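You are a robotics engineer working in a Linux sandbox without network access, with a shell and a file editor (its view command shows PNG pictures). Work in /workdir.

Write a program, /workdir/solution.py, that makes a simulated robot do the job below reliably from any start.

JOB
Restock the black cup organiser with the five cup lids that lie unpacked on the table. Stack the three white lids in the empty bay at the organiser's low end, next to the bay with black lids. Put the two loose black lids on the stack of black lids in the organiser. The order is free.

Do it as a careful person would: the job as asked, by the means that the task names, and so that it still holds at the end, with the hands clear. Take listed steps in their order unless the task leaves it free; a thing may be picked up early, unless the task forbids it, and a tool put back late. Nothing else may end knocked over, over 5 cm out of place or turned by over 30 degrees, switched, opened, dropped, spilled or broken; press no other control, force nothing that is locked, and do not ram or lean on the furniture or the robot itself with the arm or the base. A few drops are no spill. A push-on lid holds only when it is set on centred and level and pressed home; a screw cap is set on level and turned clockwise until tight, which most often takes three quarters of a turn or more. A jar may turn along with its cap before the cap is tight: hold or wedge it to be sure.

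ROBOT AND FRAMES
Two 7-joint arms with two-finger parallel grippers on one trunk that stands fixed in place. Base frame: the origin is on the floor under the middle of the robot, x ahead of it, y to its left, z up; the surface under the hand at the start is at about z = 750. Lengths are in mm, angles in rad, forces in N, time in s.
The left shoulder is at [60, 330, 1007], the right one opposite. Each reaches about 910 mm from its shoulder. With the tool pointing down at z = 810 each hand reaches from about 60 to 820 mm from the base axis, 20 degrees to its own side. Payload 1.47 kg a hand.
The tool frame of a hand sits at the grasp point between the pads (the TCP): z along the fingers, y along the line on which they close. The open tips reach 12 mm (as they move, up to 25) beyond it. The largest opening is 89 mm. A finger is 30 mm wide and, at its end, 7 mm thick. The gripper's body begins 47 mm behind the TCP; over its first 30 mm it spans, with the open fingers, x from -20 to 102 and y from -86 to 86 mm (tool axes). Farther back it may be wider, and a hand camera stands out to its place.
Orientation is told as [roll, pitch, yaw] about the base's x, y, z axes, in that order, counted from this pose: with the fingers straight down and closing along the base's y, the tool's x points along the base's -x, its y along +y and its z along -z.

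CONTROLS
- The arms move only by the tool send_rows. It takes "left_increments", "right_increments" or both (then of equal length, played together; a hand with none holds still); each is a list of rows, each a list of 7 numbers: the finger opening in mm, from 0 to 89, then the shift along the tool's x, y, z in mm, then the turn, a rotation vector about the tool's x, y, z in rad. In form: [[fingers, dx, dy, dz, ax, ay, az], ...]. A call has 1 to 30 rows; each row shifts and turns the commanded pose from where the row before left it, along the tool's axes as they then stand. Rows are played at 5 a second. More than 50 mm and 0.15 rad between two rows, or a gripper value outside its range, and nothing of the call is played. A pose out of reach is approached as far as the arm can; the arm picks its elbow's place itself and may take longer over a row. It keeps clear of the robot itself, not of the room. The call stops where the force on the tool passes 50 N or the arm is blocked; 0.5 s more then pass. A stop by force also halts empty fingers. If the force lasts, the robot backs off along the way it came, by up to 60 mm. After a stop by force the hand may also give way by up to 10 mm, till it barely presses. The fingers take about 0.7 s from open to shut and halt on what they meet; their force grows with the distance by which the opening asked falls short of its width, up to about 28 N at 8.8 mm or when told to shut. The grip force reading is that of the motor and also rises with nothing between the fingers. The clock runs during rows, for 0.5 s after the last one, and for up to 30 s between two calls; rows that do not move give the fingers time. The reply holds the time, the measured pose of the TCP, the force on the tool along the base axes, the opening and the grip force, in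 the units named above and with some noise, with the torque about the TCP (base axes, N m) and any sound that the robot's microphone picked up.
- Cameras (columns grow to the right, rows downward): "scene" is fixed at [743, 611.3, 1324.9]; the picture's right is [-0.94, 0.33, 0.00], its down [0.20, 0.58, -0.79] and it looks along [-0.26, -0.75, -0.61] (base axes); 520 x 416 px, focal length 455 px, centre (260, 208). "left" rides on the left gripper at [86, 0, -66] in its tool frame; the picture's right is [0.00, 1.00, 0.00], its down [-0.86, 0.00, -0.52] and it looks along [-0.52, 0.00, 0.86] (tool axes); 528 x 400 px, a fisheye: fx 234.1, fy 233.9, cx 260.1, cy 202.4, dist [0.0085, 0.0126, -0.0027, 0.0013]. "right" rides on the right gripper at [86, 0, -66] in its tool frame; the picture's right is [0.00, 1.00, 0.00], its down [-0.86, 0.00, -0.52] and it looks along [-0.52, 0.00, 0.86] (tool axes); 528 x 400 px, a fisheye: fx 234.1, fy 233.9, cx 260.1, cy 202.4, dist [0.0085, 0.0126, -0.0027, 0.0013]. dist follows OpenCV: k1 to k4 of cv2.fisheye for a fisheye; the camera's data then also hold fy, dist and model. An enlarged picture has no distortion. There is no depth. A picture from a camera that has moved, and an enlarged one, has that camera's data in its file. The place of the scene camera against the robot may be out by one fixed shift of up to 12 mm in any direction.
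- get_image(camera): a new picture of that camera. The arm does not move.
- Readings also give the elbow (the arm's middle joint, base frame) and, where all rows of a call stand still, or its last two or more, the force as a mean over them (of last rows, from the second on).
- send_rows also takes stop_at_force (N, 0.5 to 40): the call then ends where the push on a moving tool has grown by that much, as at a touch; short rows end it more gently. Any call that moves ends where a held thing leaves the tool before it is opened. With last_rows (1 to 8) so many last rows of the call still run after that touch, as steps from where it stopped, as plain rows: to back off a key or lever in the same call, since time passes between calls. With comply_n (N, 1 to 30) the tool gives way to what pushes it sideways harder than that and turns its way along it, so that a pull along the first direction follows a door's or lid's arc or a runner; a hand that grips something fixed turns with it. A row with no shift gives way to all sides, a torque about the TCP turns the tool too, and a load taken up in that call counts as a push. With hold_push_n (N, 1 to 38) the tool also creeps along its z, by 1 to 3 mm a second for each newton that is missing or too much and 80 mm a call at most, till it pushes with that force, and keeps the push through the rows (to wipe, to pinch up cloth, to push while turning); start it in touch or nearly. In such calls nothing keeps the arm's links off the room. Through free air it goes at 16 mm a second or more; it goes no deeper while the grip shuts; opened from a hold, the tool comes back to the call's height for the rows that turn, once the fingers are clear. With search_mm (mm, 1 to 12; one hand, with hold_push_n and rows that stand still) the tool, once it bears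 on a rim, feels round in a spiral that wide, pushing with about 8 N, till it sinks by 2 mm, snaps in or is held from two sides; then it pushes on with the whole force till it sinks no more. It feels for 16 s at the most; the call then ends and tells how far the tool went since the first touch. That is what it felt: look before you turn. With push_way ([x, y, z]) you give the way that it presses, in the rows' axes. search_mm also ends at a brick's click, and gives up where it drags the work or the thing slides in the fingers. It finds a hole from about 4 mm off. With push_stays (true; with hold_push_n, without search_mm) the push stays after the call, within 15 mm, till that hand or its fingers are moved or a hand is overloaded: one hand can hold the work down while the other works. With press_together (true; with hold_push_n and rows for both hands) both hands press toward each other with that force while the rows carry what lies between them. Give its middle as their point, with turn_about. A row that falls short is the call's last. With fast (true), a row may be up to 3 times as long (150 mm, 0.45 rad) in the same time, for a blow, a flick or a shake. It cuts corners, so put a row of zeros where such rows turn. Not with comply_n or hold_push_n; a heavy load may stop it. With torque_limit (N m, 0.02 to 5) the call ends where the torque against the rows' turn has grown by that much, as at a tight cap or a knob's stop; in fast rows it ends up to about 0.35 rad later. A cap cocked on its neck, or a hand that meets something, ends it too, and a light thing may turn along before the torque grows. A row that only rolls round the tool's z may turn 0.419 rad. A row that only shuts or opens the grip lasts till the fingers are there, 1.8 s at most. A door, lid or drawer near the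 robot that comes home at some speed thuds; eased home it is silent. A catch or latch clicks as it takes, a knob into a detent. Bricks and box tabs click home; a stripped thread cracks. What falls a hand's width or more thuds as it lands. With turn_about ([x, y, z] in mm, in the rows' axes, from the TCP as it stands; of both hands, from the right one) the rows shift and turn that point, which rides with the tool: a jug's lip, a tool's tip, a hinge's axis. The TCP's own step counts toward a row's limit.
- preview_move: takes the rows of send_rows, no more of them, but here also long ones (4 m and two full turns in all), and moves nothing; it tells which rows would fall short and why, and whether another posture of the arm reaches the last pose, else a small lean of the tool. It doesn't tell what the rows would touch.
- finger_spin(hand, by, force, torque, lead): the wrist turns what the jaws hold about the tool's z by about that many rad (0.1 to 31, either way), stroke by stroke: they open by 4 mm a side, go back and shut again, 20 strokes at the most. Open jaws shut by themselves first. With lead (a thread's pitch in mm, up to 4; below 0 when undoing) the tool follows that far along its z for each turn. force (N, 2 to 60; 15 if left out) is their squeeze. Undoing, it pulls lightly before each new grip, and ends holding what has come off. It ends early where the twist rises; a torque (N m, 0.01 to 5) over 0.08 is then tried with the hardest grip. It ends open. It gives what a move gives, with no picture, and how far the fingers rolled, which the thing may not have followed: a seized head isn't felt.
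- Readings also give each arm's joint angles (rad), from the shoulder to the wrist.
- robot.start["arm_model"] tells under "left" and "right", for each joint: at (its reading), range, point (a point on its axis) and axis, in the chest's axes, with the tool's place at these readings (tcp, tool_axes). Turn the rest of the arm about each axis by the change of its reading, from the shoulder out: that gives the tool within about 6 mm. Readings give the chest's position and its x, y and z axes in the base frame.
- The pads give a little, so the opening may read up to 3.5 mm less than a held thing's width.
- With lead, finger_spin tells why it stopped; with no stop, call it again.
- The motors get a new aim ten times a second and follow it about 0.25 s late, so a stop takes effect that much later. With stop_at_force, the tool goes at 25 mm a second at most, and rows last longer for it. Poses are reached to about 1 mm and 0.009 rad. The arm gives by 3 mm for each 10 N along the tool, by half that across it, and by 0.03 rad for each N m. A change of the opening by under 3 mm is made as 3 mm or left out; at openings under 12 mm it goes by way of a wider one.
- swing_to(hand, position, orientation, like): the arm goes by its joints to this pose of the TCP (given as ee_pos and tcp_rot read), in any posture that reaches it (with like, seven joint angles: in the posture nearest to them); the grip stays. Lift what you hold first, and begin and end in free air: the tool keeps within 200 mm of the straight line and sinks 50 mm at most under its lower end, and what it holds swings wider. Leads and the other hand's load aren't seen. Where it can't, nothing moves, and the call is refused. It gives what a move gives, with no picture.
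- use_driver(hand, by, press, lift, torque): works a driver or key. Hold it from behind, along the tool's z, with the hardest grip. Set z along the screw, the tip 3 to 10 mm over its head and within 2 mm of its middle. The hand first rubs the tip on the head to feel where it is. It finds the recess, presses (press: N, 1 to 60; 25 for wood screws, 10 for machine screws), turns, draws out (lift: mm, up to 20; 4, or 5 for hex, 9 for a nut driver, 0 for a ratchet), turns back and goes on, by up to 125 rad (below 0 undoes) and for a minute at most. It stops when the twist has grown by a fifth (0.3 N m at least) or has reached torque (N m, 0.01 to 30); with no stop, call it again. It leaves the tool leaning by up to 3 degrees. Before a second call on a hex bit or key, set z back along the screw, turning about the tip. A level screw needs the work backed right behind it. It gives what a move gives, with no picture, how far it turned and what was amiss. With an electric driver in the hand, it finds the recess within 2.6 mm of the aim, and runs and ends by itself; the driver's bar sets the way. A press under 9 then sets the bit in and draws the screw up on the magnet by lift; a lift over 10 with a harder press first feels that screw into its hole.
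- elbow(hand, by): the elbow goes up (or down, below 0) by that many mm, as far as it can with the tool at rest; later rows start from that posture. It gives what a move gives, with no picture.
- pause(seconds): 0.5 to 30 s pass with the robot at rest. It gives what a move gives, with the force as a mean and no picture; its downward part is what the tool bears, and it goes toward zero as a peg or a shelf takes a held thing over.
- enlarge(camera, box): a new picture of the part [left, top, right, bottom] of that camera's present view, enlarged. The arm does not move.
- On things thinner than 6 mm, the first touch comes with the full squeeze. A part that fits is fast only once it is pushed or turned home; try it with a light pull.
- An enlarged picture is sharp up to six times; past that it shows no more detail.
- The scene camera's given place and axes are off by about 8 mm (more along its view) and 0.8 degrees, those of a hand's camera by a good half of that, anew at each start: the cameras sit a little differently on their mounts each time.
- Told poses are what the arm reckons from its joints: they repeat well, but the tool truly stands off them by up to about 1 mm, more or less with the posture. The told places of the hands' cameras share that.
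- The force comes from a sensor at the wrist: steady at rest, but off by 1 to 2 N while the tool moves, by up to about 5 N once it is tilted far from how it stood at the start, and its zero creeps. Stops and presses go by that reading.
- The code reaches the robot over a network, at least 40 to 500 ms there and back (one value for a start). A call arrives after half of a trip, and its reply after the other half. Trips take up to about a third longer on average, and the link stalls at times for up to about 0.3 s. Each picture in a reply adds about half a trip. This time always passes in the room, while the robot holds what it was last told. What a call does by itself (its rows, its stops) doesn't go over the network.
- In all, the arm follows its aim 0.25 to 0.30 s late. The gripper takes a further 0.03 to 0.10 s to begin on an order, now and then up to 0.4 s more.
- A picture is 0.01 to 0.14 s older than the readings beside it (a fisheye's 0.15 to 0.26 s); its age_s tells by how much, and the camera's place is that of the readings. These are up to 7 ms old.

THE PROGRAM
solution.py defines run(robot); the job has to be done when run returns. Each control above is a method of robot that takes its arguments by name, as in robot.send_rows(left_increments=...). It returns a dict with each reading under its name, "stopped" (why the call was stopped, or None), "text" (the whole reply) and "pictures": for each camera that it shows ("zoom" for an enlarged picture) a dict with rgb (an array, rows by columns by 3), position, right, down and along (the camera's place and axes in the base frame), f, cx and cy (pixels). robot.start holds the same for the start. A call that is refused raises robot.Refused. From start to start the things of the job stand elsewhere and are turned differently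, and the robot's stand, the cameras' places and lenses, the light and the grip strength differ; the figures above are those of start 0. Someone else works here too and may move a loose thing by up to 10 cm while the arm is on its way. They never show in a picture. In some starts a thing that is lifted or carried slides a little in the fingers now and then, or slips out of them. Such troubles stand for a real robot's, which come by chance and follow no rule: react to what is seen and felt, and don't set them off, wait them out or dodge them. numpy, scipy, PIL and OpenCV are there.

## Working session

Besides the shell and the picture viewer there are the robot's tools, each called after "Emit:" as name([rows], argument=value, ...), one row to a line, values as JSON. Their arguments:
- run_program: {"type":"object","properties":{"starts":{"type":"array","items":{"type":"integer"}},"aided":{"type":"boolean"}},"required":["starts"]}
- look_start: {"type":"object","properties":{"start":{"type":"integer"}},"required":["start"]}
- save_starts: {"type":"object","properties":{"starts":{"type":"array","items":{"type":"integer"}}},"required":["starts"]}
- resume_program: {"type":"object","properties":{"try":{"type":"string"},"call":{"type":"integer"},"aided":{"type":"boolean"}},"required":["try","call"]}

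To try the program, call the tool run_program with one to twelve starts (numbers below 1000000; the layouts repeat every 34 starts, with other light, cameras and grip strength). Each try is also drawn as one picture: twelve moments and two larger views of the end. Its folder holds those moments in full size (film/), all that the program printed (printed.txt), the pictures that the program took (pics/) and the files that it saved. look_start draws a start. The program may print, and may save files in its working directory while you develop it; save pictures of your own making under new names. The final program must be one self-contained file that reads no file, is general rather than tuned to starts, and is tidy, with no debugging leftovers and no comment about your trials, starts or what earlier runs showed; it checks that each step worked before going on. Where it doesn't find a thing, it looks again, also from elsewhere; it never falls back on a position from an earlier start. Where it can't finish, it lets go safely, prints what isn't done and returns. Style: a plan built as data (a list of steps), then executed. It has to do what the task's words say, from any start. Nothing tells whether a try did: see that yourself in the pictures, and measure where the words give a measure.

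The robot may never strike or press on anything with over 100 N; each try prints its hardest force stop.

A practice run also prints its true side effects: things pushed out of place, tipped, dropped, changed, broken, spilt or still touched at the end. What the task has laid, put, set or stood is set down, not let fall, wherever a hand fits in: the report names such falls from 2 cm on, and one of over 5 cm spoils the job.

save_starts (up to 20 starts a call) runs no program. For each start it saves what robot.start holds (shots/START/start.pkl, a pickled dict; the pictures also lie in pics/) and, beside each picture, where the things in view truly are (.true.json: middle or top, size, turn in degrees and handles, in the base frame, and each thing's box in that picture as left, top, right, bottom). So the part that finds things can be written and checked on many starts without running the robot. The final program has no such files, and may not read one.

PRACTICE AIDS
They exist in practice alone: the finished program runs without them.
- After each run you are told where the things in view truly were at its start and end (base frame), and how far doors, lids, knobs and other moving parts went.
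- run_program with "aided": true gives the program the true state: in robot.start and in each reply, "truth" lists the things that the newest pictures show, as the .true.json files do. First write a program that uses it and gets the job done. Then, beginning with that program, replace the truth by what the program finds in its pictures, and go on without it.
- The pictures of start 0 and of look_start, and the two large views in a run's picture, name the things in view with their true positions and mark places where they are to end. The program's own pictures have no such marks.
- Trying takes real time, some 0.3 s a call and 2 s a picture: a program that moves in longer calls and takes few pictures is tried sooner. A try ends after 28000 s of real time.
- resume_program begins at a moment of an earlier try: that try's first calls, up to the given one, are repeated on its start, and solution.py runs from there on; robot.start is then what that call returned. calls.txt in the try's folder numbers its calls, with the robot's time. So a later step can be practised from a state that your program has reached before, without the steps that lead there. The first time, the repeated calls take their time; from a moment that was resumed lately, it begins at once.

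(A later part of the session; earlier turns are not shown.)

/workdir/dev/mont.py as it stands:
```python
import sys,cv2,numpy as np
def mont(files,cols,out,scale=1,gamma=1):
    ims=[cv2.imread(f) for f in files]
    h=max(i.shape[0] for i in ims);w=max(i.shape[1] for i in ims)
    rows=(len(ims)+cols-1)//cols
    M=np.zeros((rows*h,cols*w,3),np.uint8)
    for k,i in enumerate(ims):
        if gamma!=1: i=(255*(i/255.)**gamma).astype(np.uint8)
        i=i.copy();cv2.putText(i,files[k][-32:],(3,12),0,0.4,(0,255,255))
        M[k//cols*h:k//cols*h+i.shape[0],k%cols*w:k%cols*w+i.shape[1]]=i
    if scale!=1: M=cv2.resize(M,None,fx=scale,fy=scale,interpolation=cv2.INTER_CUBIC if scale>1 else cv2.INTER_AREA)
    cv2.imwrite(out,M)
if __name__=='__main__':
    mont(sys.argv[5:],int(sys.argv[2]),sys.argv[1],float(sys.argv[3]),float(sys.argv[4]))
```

View /workdir/dev/m1.png

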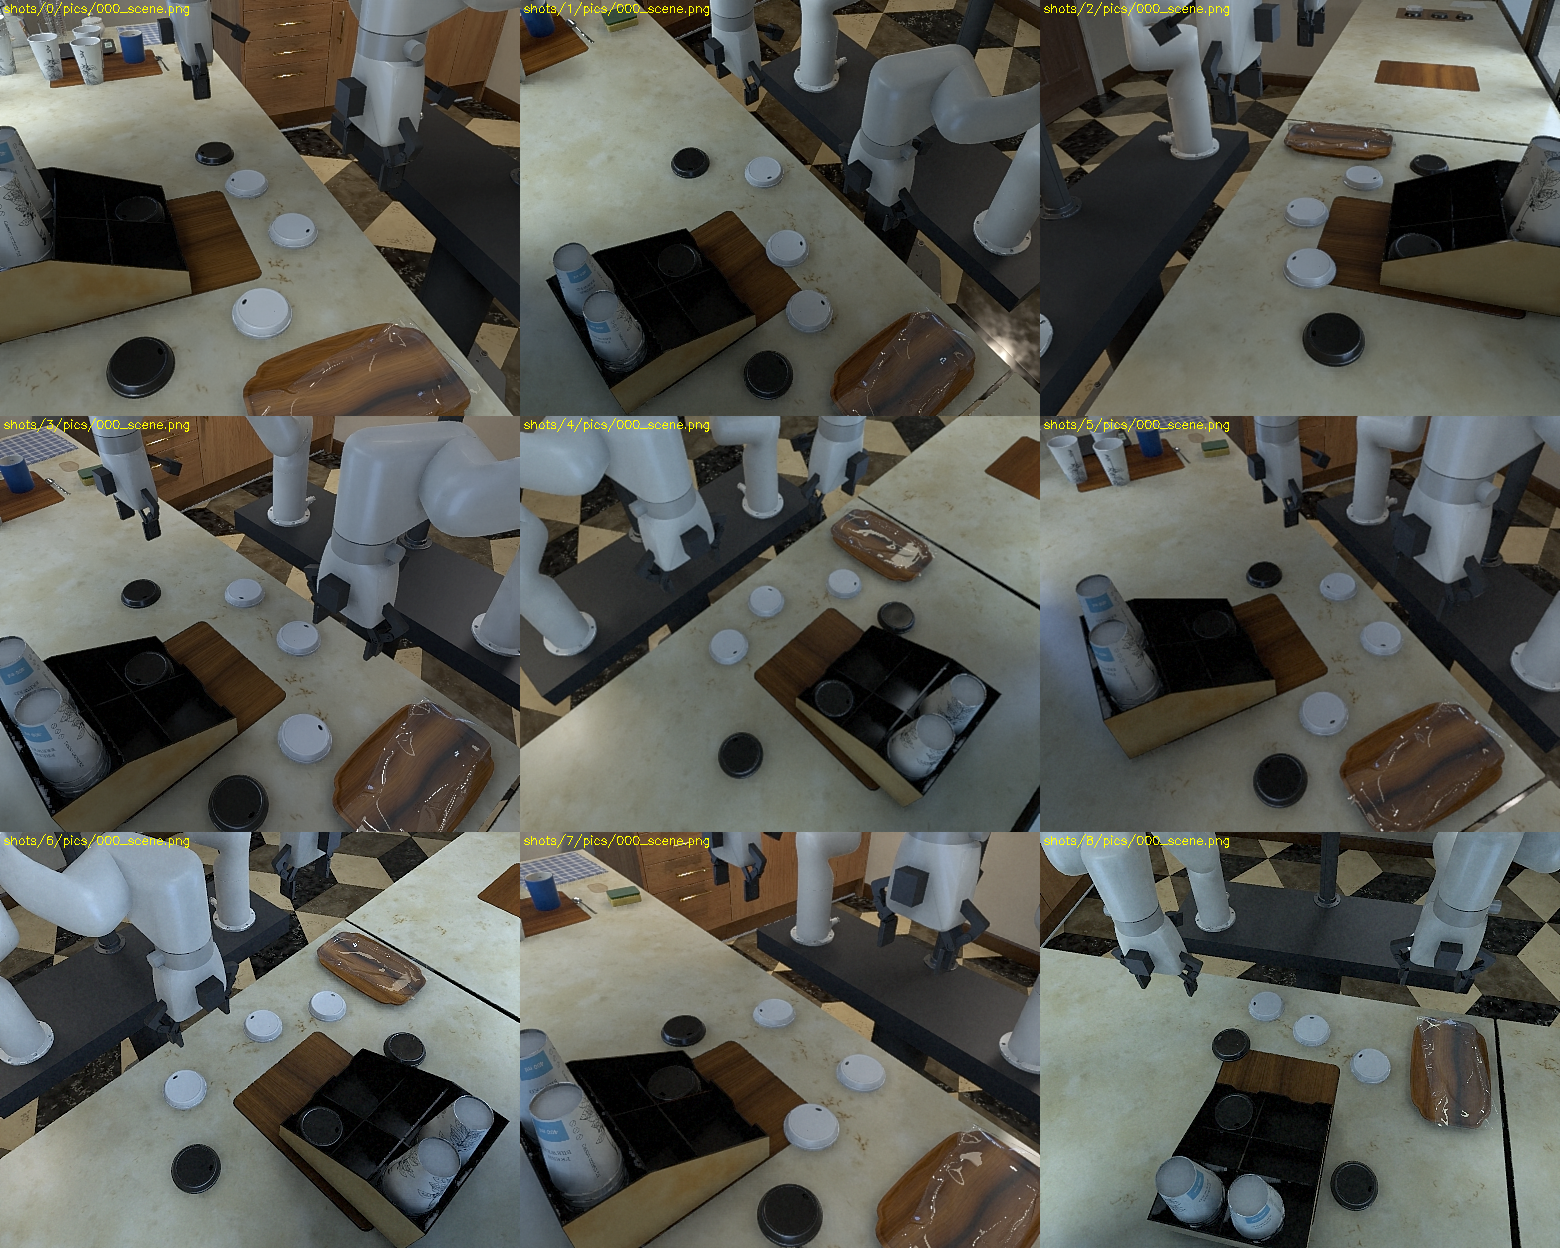

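View /workdir/dev/m2.png

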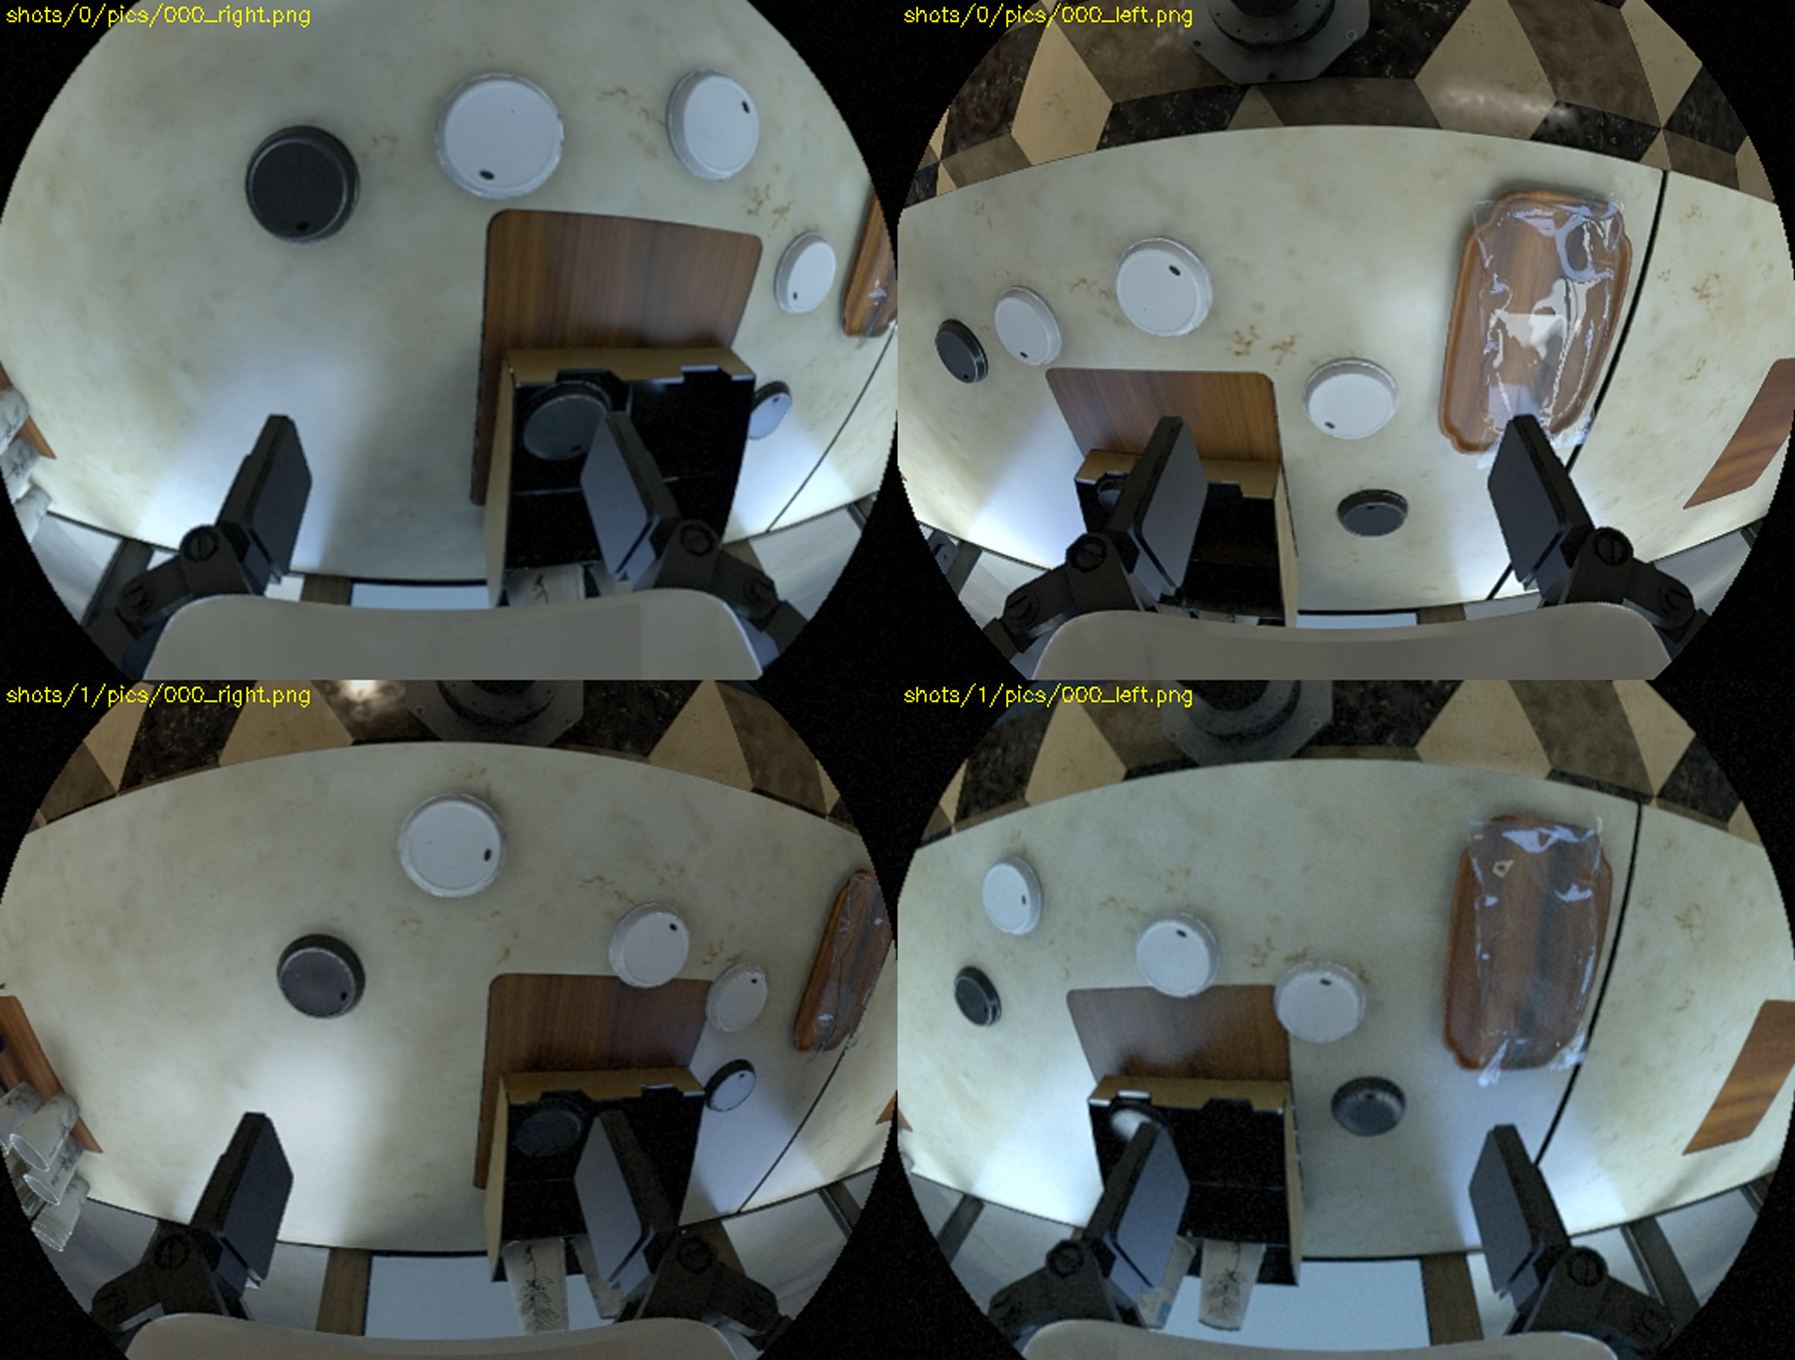

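```bash
cd /workdir; cat > dev/base.py <<'E'
import numpy as np, cv2, pickle
from scipy.spatial.transform import Rotation as Rot
R0=np.diag([-1.,1,-1])
def rot(roll=0,pitch=0,yaw=0): return Rot.from_euler('xyz',[roll,pitch,yaw]).as_matrix()@R0
class Rb:
    def __init__(s,robot):
        s.r=robot; s.last=robot.start; s.open={h:89. for h in('left','right')}; s.log=[]
    def pose(s,h): return np.array(s.last[h+'_ee_pos']),rot(*s.last[h+'_tcp_rot'])
    def rows(s,h,p,R,op=None,step=45,astep=0.14):
        p0,Ra=s.pose(h)
        if op is not None: s.open[h]=op
        rv=Rot.from_matrix(Ra.T@R).as_rotvec()
        n=int(max(1,np.ceil(np.linalg.norm(np.array(p)-p0)/step),np.ceil(np.linalg.norm(rv)/astep)))
        out=[];Rc=Ra
        for i in range(n):
            d=Rc.T@((np.array(p)-p0)/n); out.append([float(s.open[h]),*map(float,d),*map(float,rv/n)]); Rc=Rc@Rot.from_rotvec(rv/n).as_matrix()
        return out
    def go(s,h,p,R,op=None,step=45,**kw):
        rows=s.rows(h,p,R,op,step)
        for i in range(0,len(rows),30):
            s.last=s.r.send_rows(**{h+'_increments':rows[i:i+30]},**kw)
            if s.last['stopped']: break
        print('go',h,np.round(p,1),'->',s.last[h+'_ee_pos'],s.last[h+'_tcp_rot'],s.last[h+'_contact_force'],s.last[h+'_opening'],s.last[h+'_finger_force'],s.last['stopped'],list(s.last.get('pictures',{})))
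        return s.last
    def pic(s,c,tag=None):
        r=s.r.get_image(camera=c); s.log.append((tag,r)); return r
    def zoom(s,c,box,tag=None):
        r=s.r.enlarge(camera=c,box=box); s.log.append((tag,r)); return r
    def save(s): pickle.dump(s.log,open('log.pkl','wb'))
E
cat dev/base.py > solution.py; cat >> solution.py <<'E'
def run(robot):
    b=Rb(robot)
    print(robot.start.get('truth'))
    r=b.go('right',[560,-333,900],rot(0,0,0))
    print(r['text']); print(r.keys())
    r=b.pic('right'); print(r['text']); print(r.keys())
    b.go('right',[600,-333,830],rot(0,0,0)); b.pic('right')
    r=b.zoom('right',[160,100,360,260]); print(r['text'],{k:(v if k!='rgb' else v.shape) for k,v in r['pictures']['zoom'].items()})
    b.go('right',[600,-200,900],rot(0,0,0)); b.pic('right')
    b.go('right',[570,-183,830],rot(0,0,0)); b.pic('right')
    b.go('right',[450,-183,830],rot(0,0,0)); b.pic('right')
    b.go('right',[400,-183,790],rot(0,-0.5,0)); b.pic('right')
    b.zoom('right',[200,150,320,240])
    b.go('right',[560,-60,880],rot(0,-0.3,0)); b.pic('right')
    b.go('right',[700,-60,950],rot(0,0,0)); b.pic('right')
    b.go('right',[760,-60,960],rot(0,0.0,0)); b.pic('right')
    b.go('right',[760,-113,900],rot(0,0.0,0)); b.pic('right')
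    b.go('right',[600,-300,950],rot(0,0.0,0))
    b.go('right',[760,-330,900],rot(0,0.0,1.57)); b.pic('right')
    b.zoom('scene',[0,140,220,350])
    b.zoom('scene',[222,280,302,345])
    b.zoom('scene',[100,330,186,402])
    b.zoom('scene',[190,134,240,174])
    b.zoom('scene',[220,160,275,205])
    b.save()
E
```

```text
(no output)
```

Emit:
run_program(starts=[0], aided=true)

```text
start 0: the program ran to its end; ended at 24 s after 30 calls; force stops 0; side effects: none; picture: runs/003_start0/film.png
truly, at the start (base frame, mm): cup lid middle [596.0, 163.0, 758.0], turned 48.0 degrees; front left organiser bay top [746.0, 13.0, 753.0], turned -90.0 degrees; cup lid middle [475.0, -3.0, 758.0], turned -137.0 degrees; cup lid middle [509.0, -183.0, 758.0], turned 70.0 degrees; cup lid middle [542.0, -333.0, 758.0], turned 96.0 degrees; cup lid middle [787.0, 195.0, 758.0], turned -80.0 degrees; cup lid middle [746.0, -113.0, 785.0], turned 30.0 degrees; cup lid middle [746.0, -113.0, 791.0], turned 120.0 degrees; plastic bag middle [530.0, 348.0, 765.0]; wooden tray middle [528.0, 336.0, 758.0], turned -90.0 degrees; paper cup middle [926.0, -113.0, 923.0], turned 112.0 degrees; paper cup middle [926.0, -113.0, 907.0], turned 157.0 degrees; paper cup middle [926.0, -113.0, 892.0], turned -158.0 degrees; cup organiser middle [835.0, -42.0, 818.0], turned -90.0 degrees; paper cup middle [926.0, -8.0, 907.0], turned 67.0 degrees; paper cup middle [926.0, -8.0, 892.0], turned 112.0 degrees
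truly, at the end (base frame, mm): cup lid middle [596.0, 163.0, 758.0], turned 48.0 degrees; front left organiser bay top [746.0, 13.0, 753.0], turned -90.0 degrees; cup lid middle [475.0, -3.0, 758.0], turned -137.0 degrees; cup lid middle [509.0, -183.0, 758.0], turned 70.0 degrees; cup lid middle [542.0, -333.0, 758.0], turned 96.0 degrees; cup lid middle [787.0, 195.0, 758.0], turned -80.0 degrees; cup lid middle [746.0, -113.0, 791.0], turned 120.0 degrees; plastic bag middle [530.0, 348.0, 765.0]; wooden tray middle [528.0, 336.0, 758.0], turned -90.0 degrees; paper cup middle [926.0, -113.0, 907.0], turned 157.0 degrees; paper cup middle [926.0, -113.0, 892.0], turned -158.0 degrees; paper cup middle [926.0, -113.0, 923.0], turned 112.0 degrees; cup organiser middle [835.0, -42.0, 818.0], turned -90.0 degrees; paper cup middle [926.0, -8.0, 907.0], turned 67.0 degrees; paper cup middle [926.0, -8.0, 892.0], turned 112.0 degrees
elbow: [60.9, 345.0, 1304.0]
right_ee_pos: [560.0, -331.9, 900.5]
right_tcp_rot: [0.002, -0.002, 0.001]
right_contact_force: [0.1, 0.3, -0.1]
right_torque: [-0.03, 0.03, -0.01]
right_opening: 88.8
right_finger_force: 0.0
right_joint angles: [-1.232, 0.789, 1.491, 1.972, -0.845, 1.236, -2.564]
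right_elbow: [178.8, -511.0, 1210.9]
right joints allow a turn about the tool's z of: [6.109, -0.524]
chest position: [0.1, 0.1, 1007.0]
chest axes: [[1.0, -0.0001, 0.0], [0.0001, 1.0, -0.0001], [0.0, 0.0001, 1.0]]
dict_keys(['stopped', 'text', 'clock', 'left_ee_pos', 'left_tcp_rot', 'left_contact_force', 'left_torque', 'left_opening', 'left_finger_force', 'left_joint angles', 'left_elbow', 'right_ee_pos', 'right_tcp_rot', 'right_contact_force', 'right_torque', 'right_opening', 'right_finger_force', 'right_joint angles', 'right_elbow', "right joints allow a turn about the tool's z of", 'chest position', 'chest axes', 'truth', 'pictures'])
taken
dict_keys(['stopped', 'text', 'taken', 'truth', 'pictures'])
go right [ 600 -333  830] -> [599.9, -334.0, 829.0] [0.0, 0.002, 0.0] [0.3, 0.2, 0.2] 88.8 0.0 None []
2.32 times; it has an f, cx and cy of its own {'position': array([ 513.2, -333.6,  894.6]), 'right': array([5.e-04, 1.e+00, 1.e-04]), 'down': array([ 8.566e-01, -5.000e-04,  5.160e-01]), 'along': array([ 5.160e-01, -2.000e-04, -8.566e-01]), 'f': 542.3, 'cx': 264.1, 'cy': 326.7, 'age_s': 0.2, 'rgb': (528, 528, 3)}
go right [ 600 -200  900] -> [600.4, -200.5, 900.5] [-0.002, 0.0, -0.002] [0.3, -0.3, -0.1] 88.8 0.1 None []
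go right [ 570 -183  830] -> [569.7, -182.4, 829.7] [-0.002, 0.0, -0.002] [0.3, 0.0, -0.1] 88.8 0.1 None []
go right [ 450 -183  830] -> [449.7, -183.7, 829.6] [0.0, -0.002, 0.0] [0.2, 0.1, -0.1] 88.8 0.0 None []
go right [ 400 -183  790] -> [399.2, -182.4, 790.2] [0.007, -0.494, 0.002] [0.1, 0.2, -0.2] 88.8 0.1 None []
go right [560 -60 880] -> [561.5, -60.9, 881.1] [-0.001, -0.304, -0.002] [0.2, 0.0, 0.1] 88.8 0.1 None []
go right [700 -60 950] -> [700.5, -60.9, 951.1] [0.002, 0.0, -0.001] [0.6, -0.8, 0.7] 88.8 0.1 None []
go right [760 -60 960] -> [700.9, -59.2, 950.4] [-0.002, -0.004, -0.002] [0.8, -1.0, 0.2] 88.8 0.1 None []
go right [ 760 -113  900] -> [705.6, -66.0, 943.5] [-0.003, -0.003, 0.002] [-0.2, 0.0, 0.2] 88.8 0.0 None []
go right [ 600 -300  950] -> [599.9, -298.7, 949.7] [-0.002, 0.003, -0.007] [0.3, 0.2, 0.1] 88.8 0.1 None []
go right [ 760 -330  900] -> [658.8, -311.1, 931.7] [-0.003, -0.002, 0.588] [0.1, 0.0, 0.0] 88.8 0.0 None []
```

```bash
cd /workdir; ls runs/003_start0 runs/003_start0/pics runs/003_start0/film; cat runs/003_start0/calls.txt | cut -c1-200; python3 dev/mont.py dev/m1.png 3 1.2 0.6 $(ls runs/003_start0/pics/*.png | sed -n 4,15p)
```

```text
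runs/003_start0:
calls.txt
film
film.png
log.pkl
pics
printed.txt
solution.py

runs/003_start0/film:
00_0s.png
01_0s.png
02_6s.png
03_6s.png
04_12s.png
05_12s.png
06_17s.png
07_17s.png
08_23s.png
09_23s.png
10_24s.png
11_24s.png

runs/003_start0/pics:
000_left.json
000_left.png
000_right.json
000_right.png
000_scene.json
000_scene.png
002_right.json
002_right.png
004_right.json
004_right.png
005_zoom.json
005_zoom.png
007_right.json
007_right.png
010_right.json
010_right.png
012_right.json
012_right.png
014_right.json
014_right.png
015_zoom.json
015_zoom.png
018_right.json
018_right.png
020_right.json
020_right.png
022_right.json
022_right.png
025_right.json
025_right.png
029_right.json
029_right.png
030_zoom.json
030_zoom.png
031_zoom.json
031_zoom.png
032_zoom.json
032_zoom.png
033_zoom.json
033_zoom.png
034_zoom.json
034_zoom.png
1 1.4 s send_rows
2 1.5 s get_image
3 2.7 s send_rows
4 2.8 s get_image
5 3.0 s enlarge
6 4.5 s send_rows
7 4.6 s get_image
8 5.7 s send_rows
9 5.8 s get_image
10 7.3 s send_rows
11 7.4 s get_image
12 8.9 s send_rows
13 9.1 s get_image
14 9.2 s enlarge
15 11.8 s send_rows
16 11.9 s get_image
17 13.7 s send_rows
18 13.8 s get_image
19 15.5 s send_rows
20 15.6 s get_image
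21 17.1 s send_rows
22 17.3 s get_image
23 20.2 s send_rows
24 22.8 s send_rows
25 22.9 s get_image
26 23.0 s enlarge
27 23.2 s enlarge
28 23.4 s enlarge
29 23.6 s enlarge
30 23.7 s enlarge
```

View /workdir/dev/m1.png

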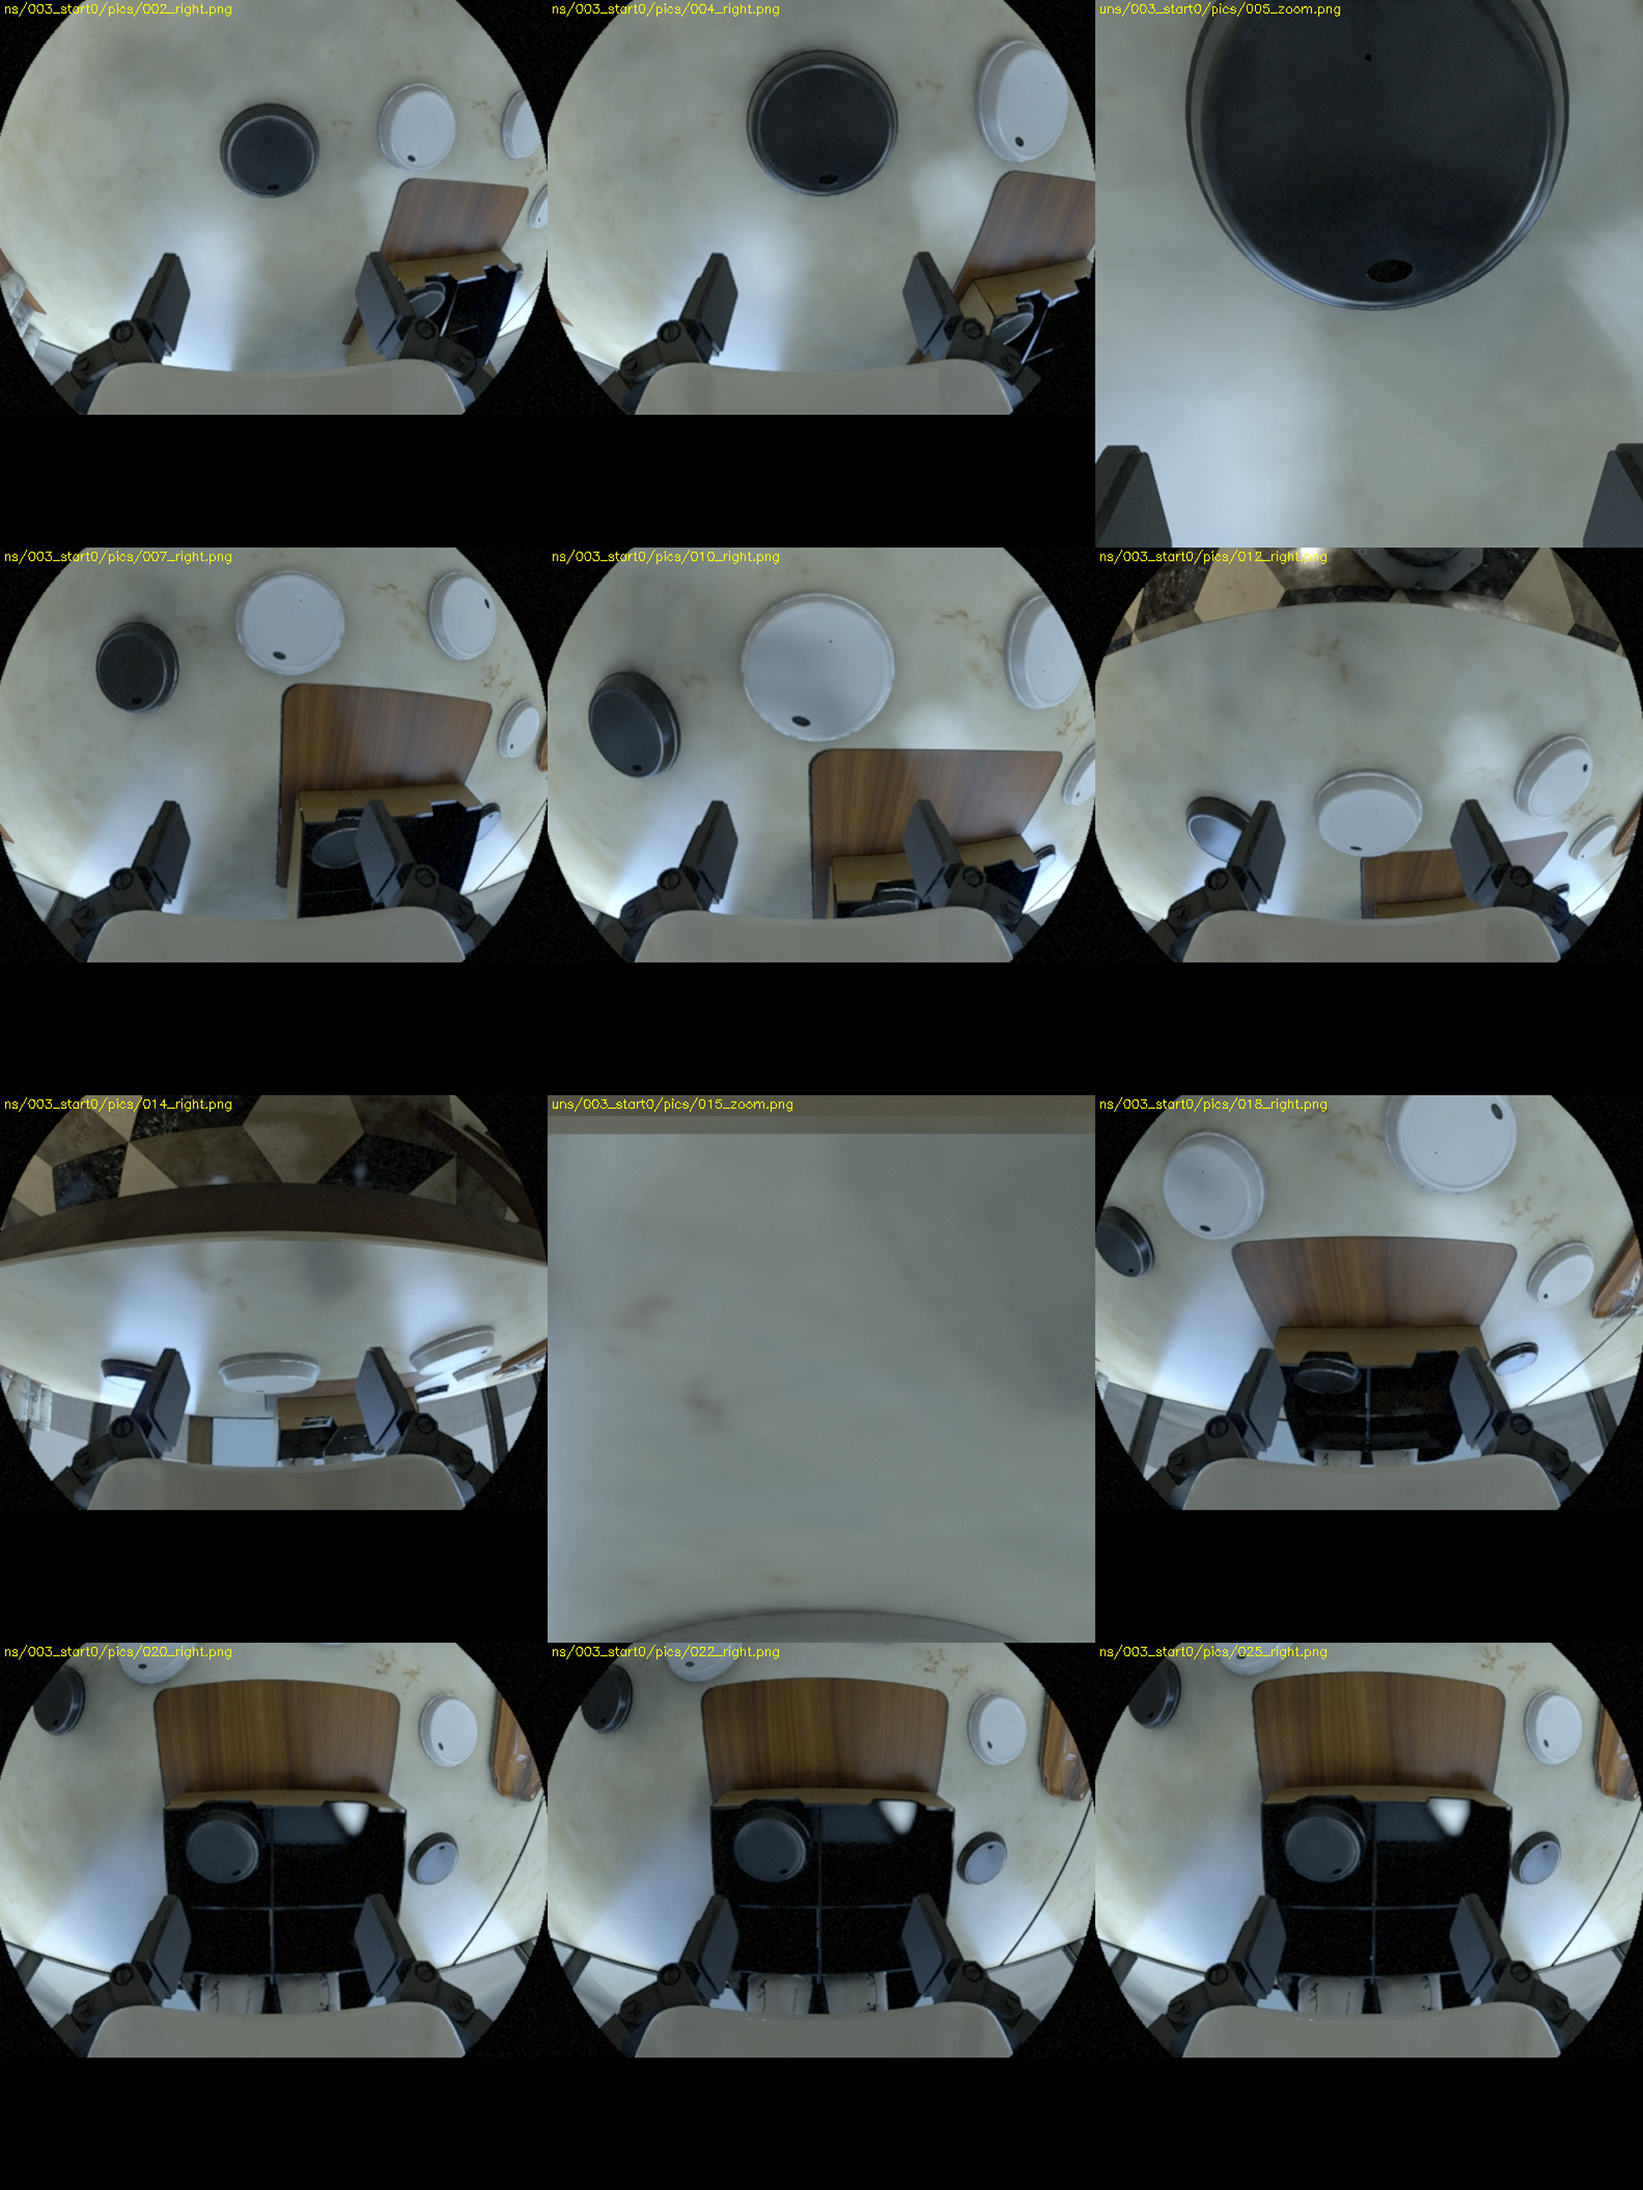

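View /workdir/runs/003_start0/film.png

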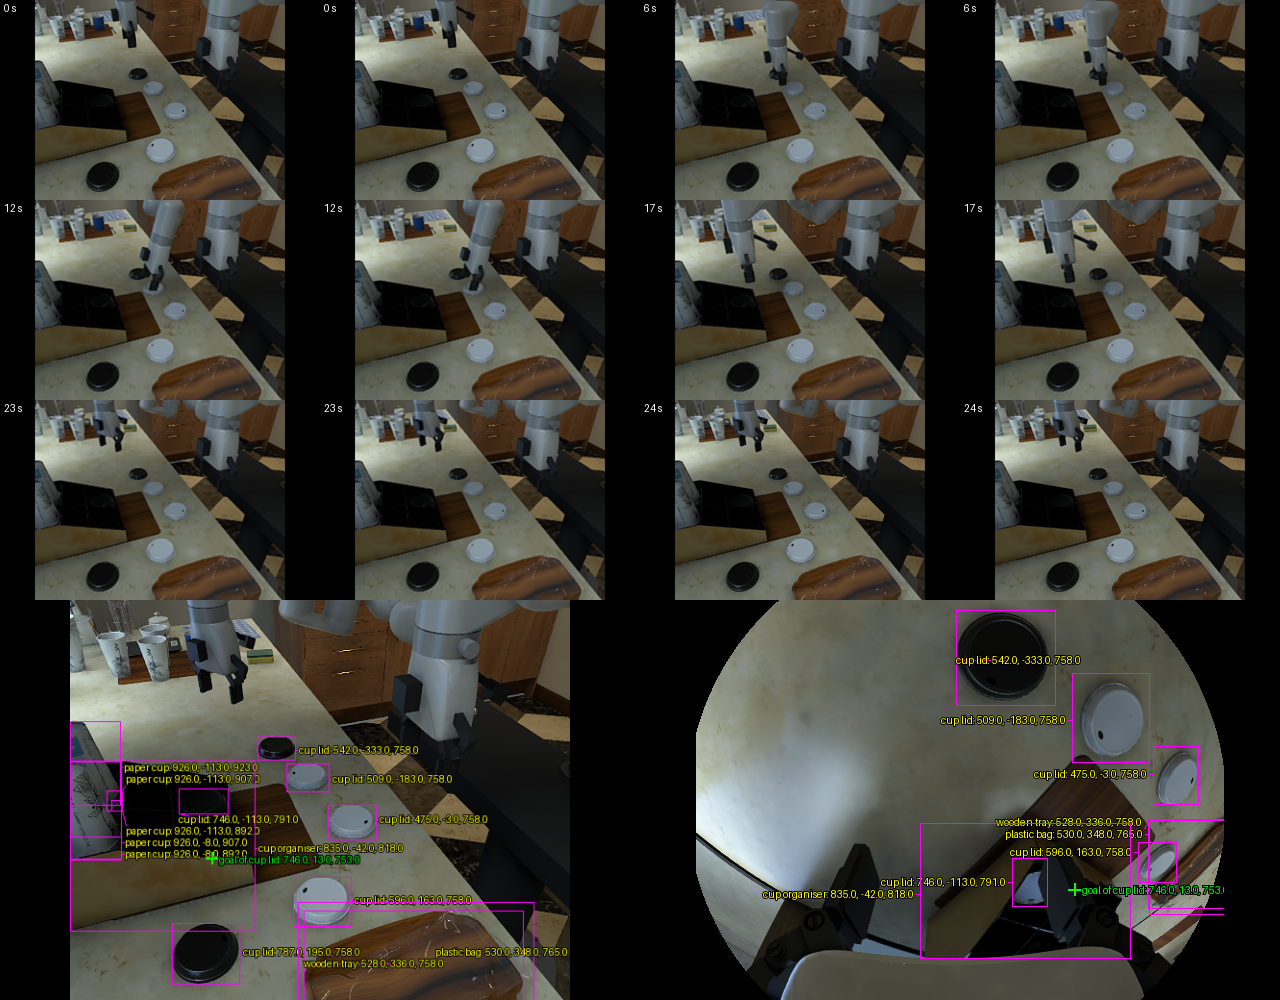

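```bash
cd /workdir; python3 dev/mont.py dev/m1.png 3 1.0 0.5 runs/003_start0/pics/03[0-4]*.png runs/003_start0/pics/029*.png; python3 - <<'E'
import cv2,numpy as np
a=cv2.imread('runs/003_start0/pics/014_right.png')[220:360,170:420]
b=cv2.imread('runs/003_start0/pics/018_right.png')[210:350,140:390]
m=np.vstack([a,b]);m=(255*(m/255.)**0.6).astype(np.uint8)
cv2.imwrite('dev/m2.png',cv2.resize(m,None,fx=4,fy=4,interpolation=cv2.INTER_CUBIC))
E
```

```text
(no output)
```

View /workdir/dev/m1.png

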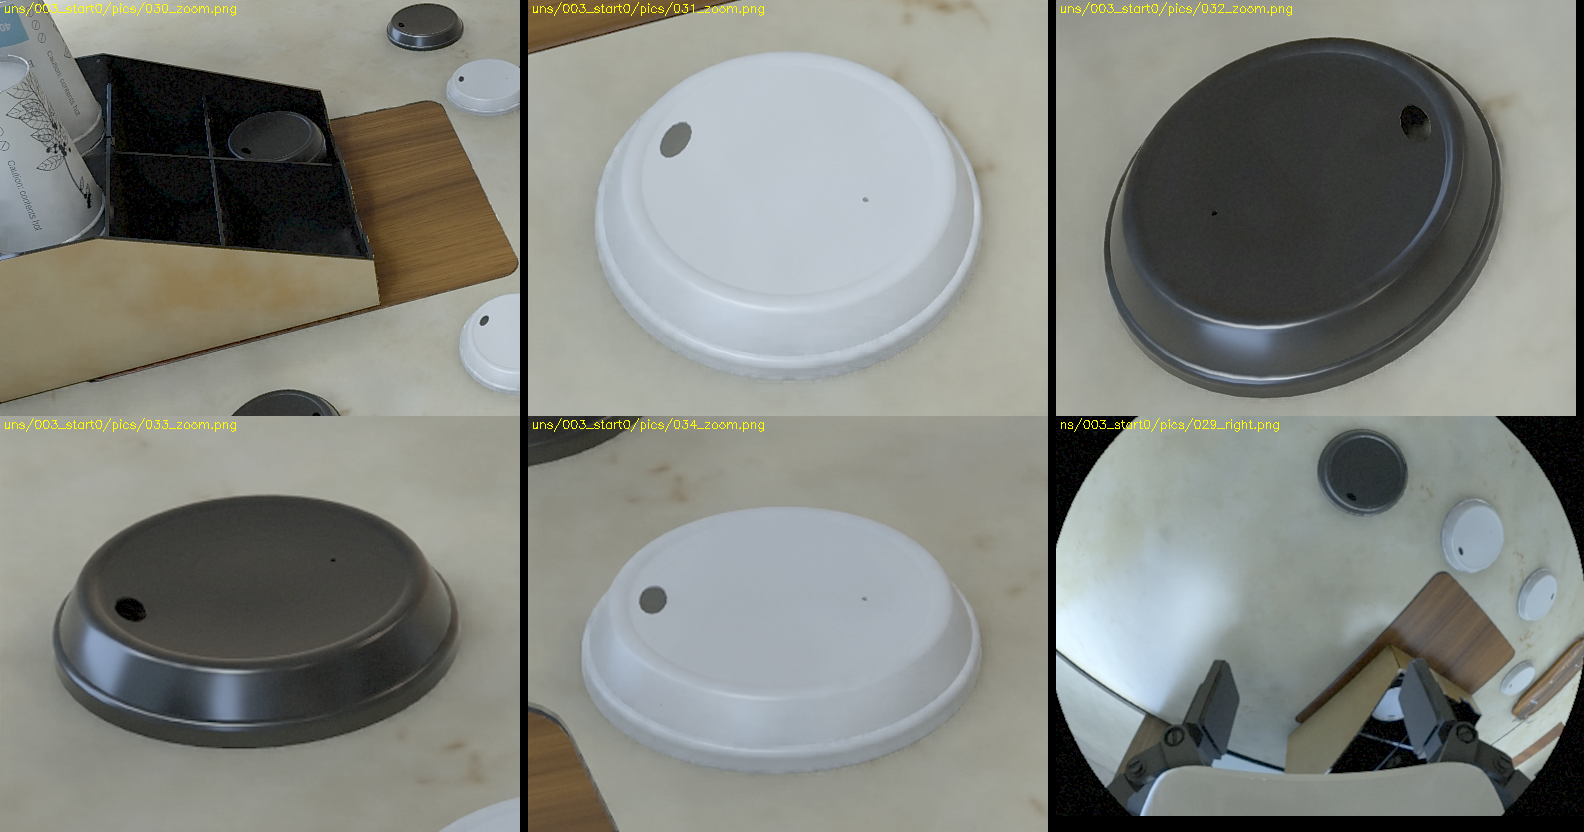

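View /workdir/dev/m2.png

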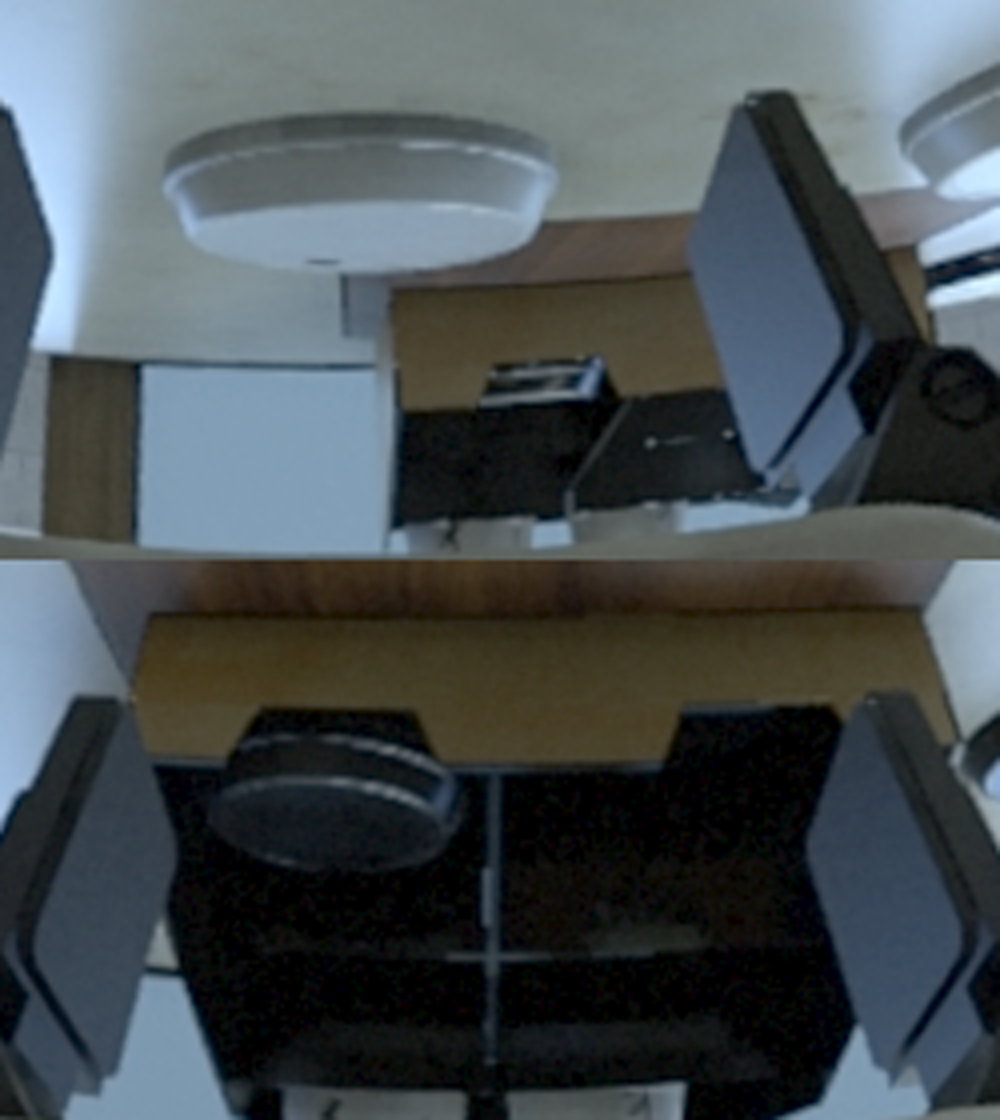

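```bash
cd /workdir; cat > dev/cam.py <<'E'
import numpy as np, cv2, json
def load(path):
    p=json.load(open(path[:-4]+'.json')); p={k:(np.array(v,float) if isinstance(v,list) else v) for k,v in p.items()}
    p['rgb']=cv2.imread(path)[:,:,::-1].copy(); return p
def axes(p):
    M=np.array([p['right'],p['down'],p['along']],float); u,_,v=np.linalg.svd(M); return u@v
def proj(p,X):
    c=(np.asarray(X,float)-p['position'])@axes(p).T
    if p.get('model')=='fisheye':
        r=np.hypot(c[...,0],c[...,1])+1e-9; t=np.arctan2(r,c[...,2]); k=p['dist']
        td=t*(1+k[0]*t**2+k[1]*t**4+k[2]*t**6+k[3]*t**8)
        return np.stack([p['cx']+p['f']*td*c[...,0]/r,p['cy']+p['fy']*td*c[...,1]/r],-1)
    return np.stack([p['cx']+p['f']*c[...,0]/c[...,2],p['cy']+p.get('fy',p['f'])*c[...,1]/c[...,2]],-1)
def ray(p,uv):
    uv=np.asarray(uv,float); x=(uv[...,0]-p['cx'])/p['f']; y=(uv[...,1]-p['cy'])/p.get('fy',p['f'])
    if p.get('model')=='fisheye':
        td=np.hypot(x,y)+1e-9; t=td.copy(); k=p['dist']
        for _ in range(10): t=td/(1+k[0]*t**2+k[1]*t**4+k[2]*t**6+k[3]*t**8)
        d=np.stack([np.sin(t)*x/td,np.sin(t)*y/td,np.cos(t)],-1)
    else: d=np.stack([x,y,np.ones_like(x)],-1)
    return d@axes(p)
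def hit(p,uv,ax,val):
    d=ray(p,uv); s=(val-p['position'][ax])/d[...,ax]; return p['position']+s[...,None]*d
E
python3 - <<'E'
import sys; sys.path.insert(0,'dev')
from cam import *
np.set_printoptions(precision=1,suppress=True)
p=load('runs/003_start0/pics/030_zoom.png')
a=hit(p,[379,304],2,750); print('front left bottom',a)
for n,uv in dict(fl=[373,259],peak=[104,237],d=[220,247]).items(): print(n,hit(p,uv,1,a[1]))
for n,uv in dict(fr=[322,91],peak=[106,54],d=[204,95]).items(): print(n,hit(p,uv,1,a[1]-254))
for n,uv in dict(fr=[331,166],peak=[108,152],d=[212,158]).items(): print(n,hit(p,uv,1,a[1]-143))
p=load('runs/003_start0/pics/018_right.png')
f=lambda u,v:[140+(u+.5)/4-.5,210+(v-560+.5)/4-.5]
a=hit(p,f(152,617),2,750);b=hit(p,f(918,607),2,750);print(a,b)
for uv in [(262,710),(413,711),(440,764),(225,762),(683,712),(835,706),(665,763),(497,768),(150,762)]: print(uv,hit(p,f(*uv),0,a[0]))
p=load('runs/003_start0/pics/014_right.png')
f=lambda u,v:[170+(u+.5)/4-.5,220+(v+.5)/4-.5]
for uv in [(164,170),(164,188),(176,203),(190,240),(558,170),(558,185),(548,200),(533,236)]: print(uv,hit(p,f(*uv),0,509))
E
```

```text
front left bottom [682.3  87.7 750. ]
fl [682.3  87.7 803.4]
peak [864.5  87.7 885.6]
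d [792.4  87.7 852.5]
fr [ 681.1 -166.3  801.1]
peak [ 866.5 -166.3  884.2]
d [ 793.  -166.3  821.9]
fr [692.5 -55.3 791.8]
peak [871.2 -55.3 855.2]
d [792.5 -55.3 827.9]
[ 690.7 -166.   750. ] [686.9  80.5 750. ]
(262, 710) [ 690.7 -124.8  782.8]
(413, 711) [690.7 -80.7 782.2]
(440, 764) [690.7 -72.5 799.2]
(225, 762) [ 690.7 -133.3  800.3]
(683, 712) [690.7  -3.  783.3]
(835, 706) [690.7  44.1 783.3]
(665, 763) [690.7 -10.1 799.8]
(497, 768) [690.7 -56.9 800.4]
(150, 762) [ 690.7 -155.7  801.5]
(164, 170) [ 509.  -229.2  745.5]
(164, 188) [ 509.  -228.9  750. ]
(176, 203) [ 509.  -225.8  753.7]
(190, 240) [ 509.  -221.9  762.7]
(558, 170) [ 509.  -133.9  745.9]
(558, 185) [ 509.  -134.2  749.7]
(548, 200) [ 509.  -137.   753.4]
(533, 236) [ 509.  -141.2  762.1]
```

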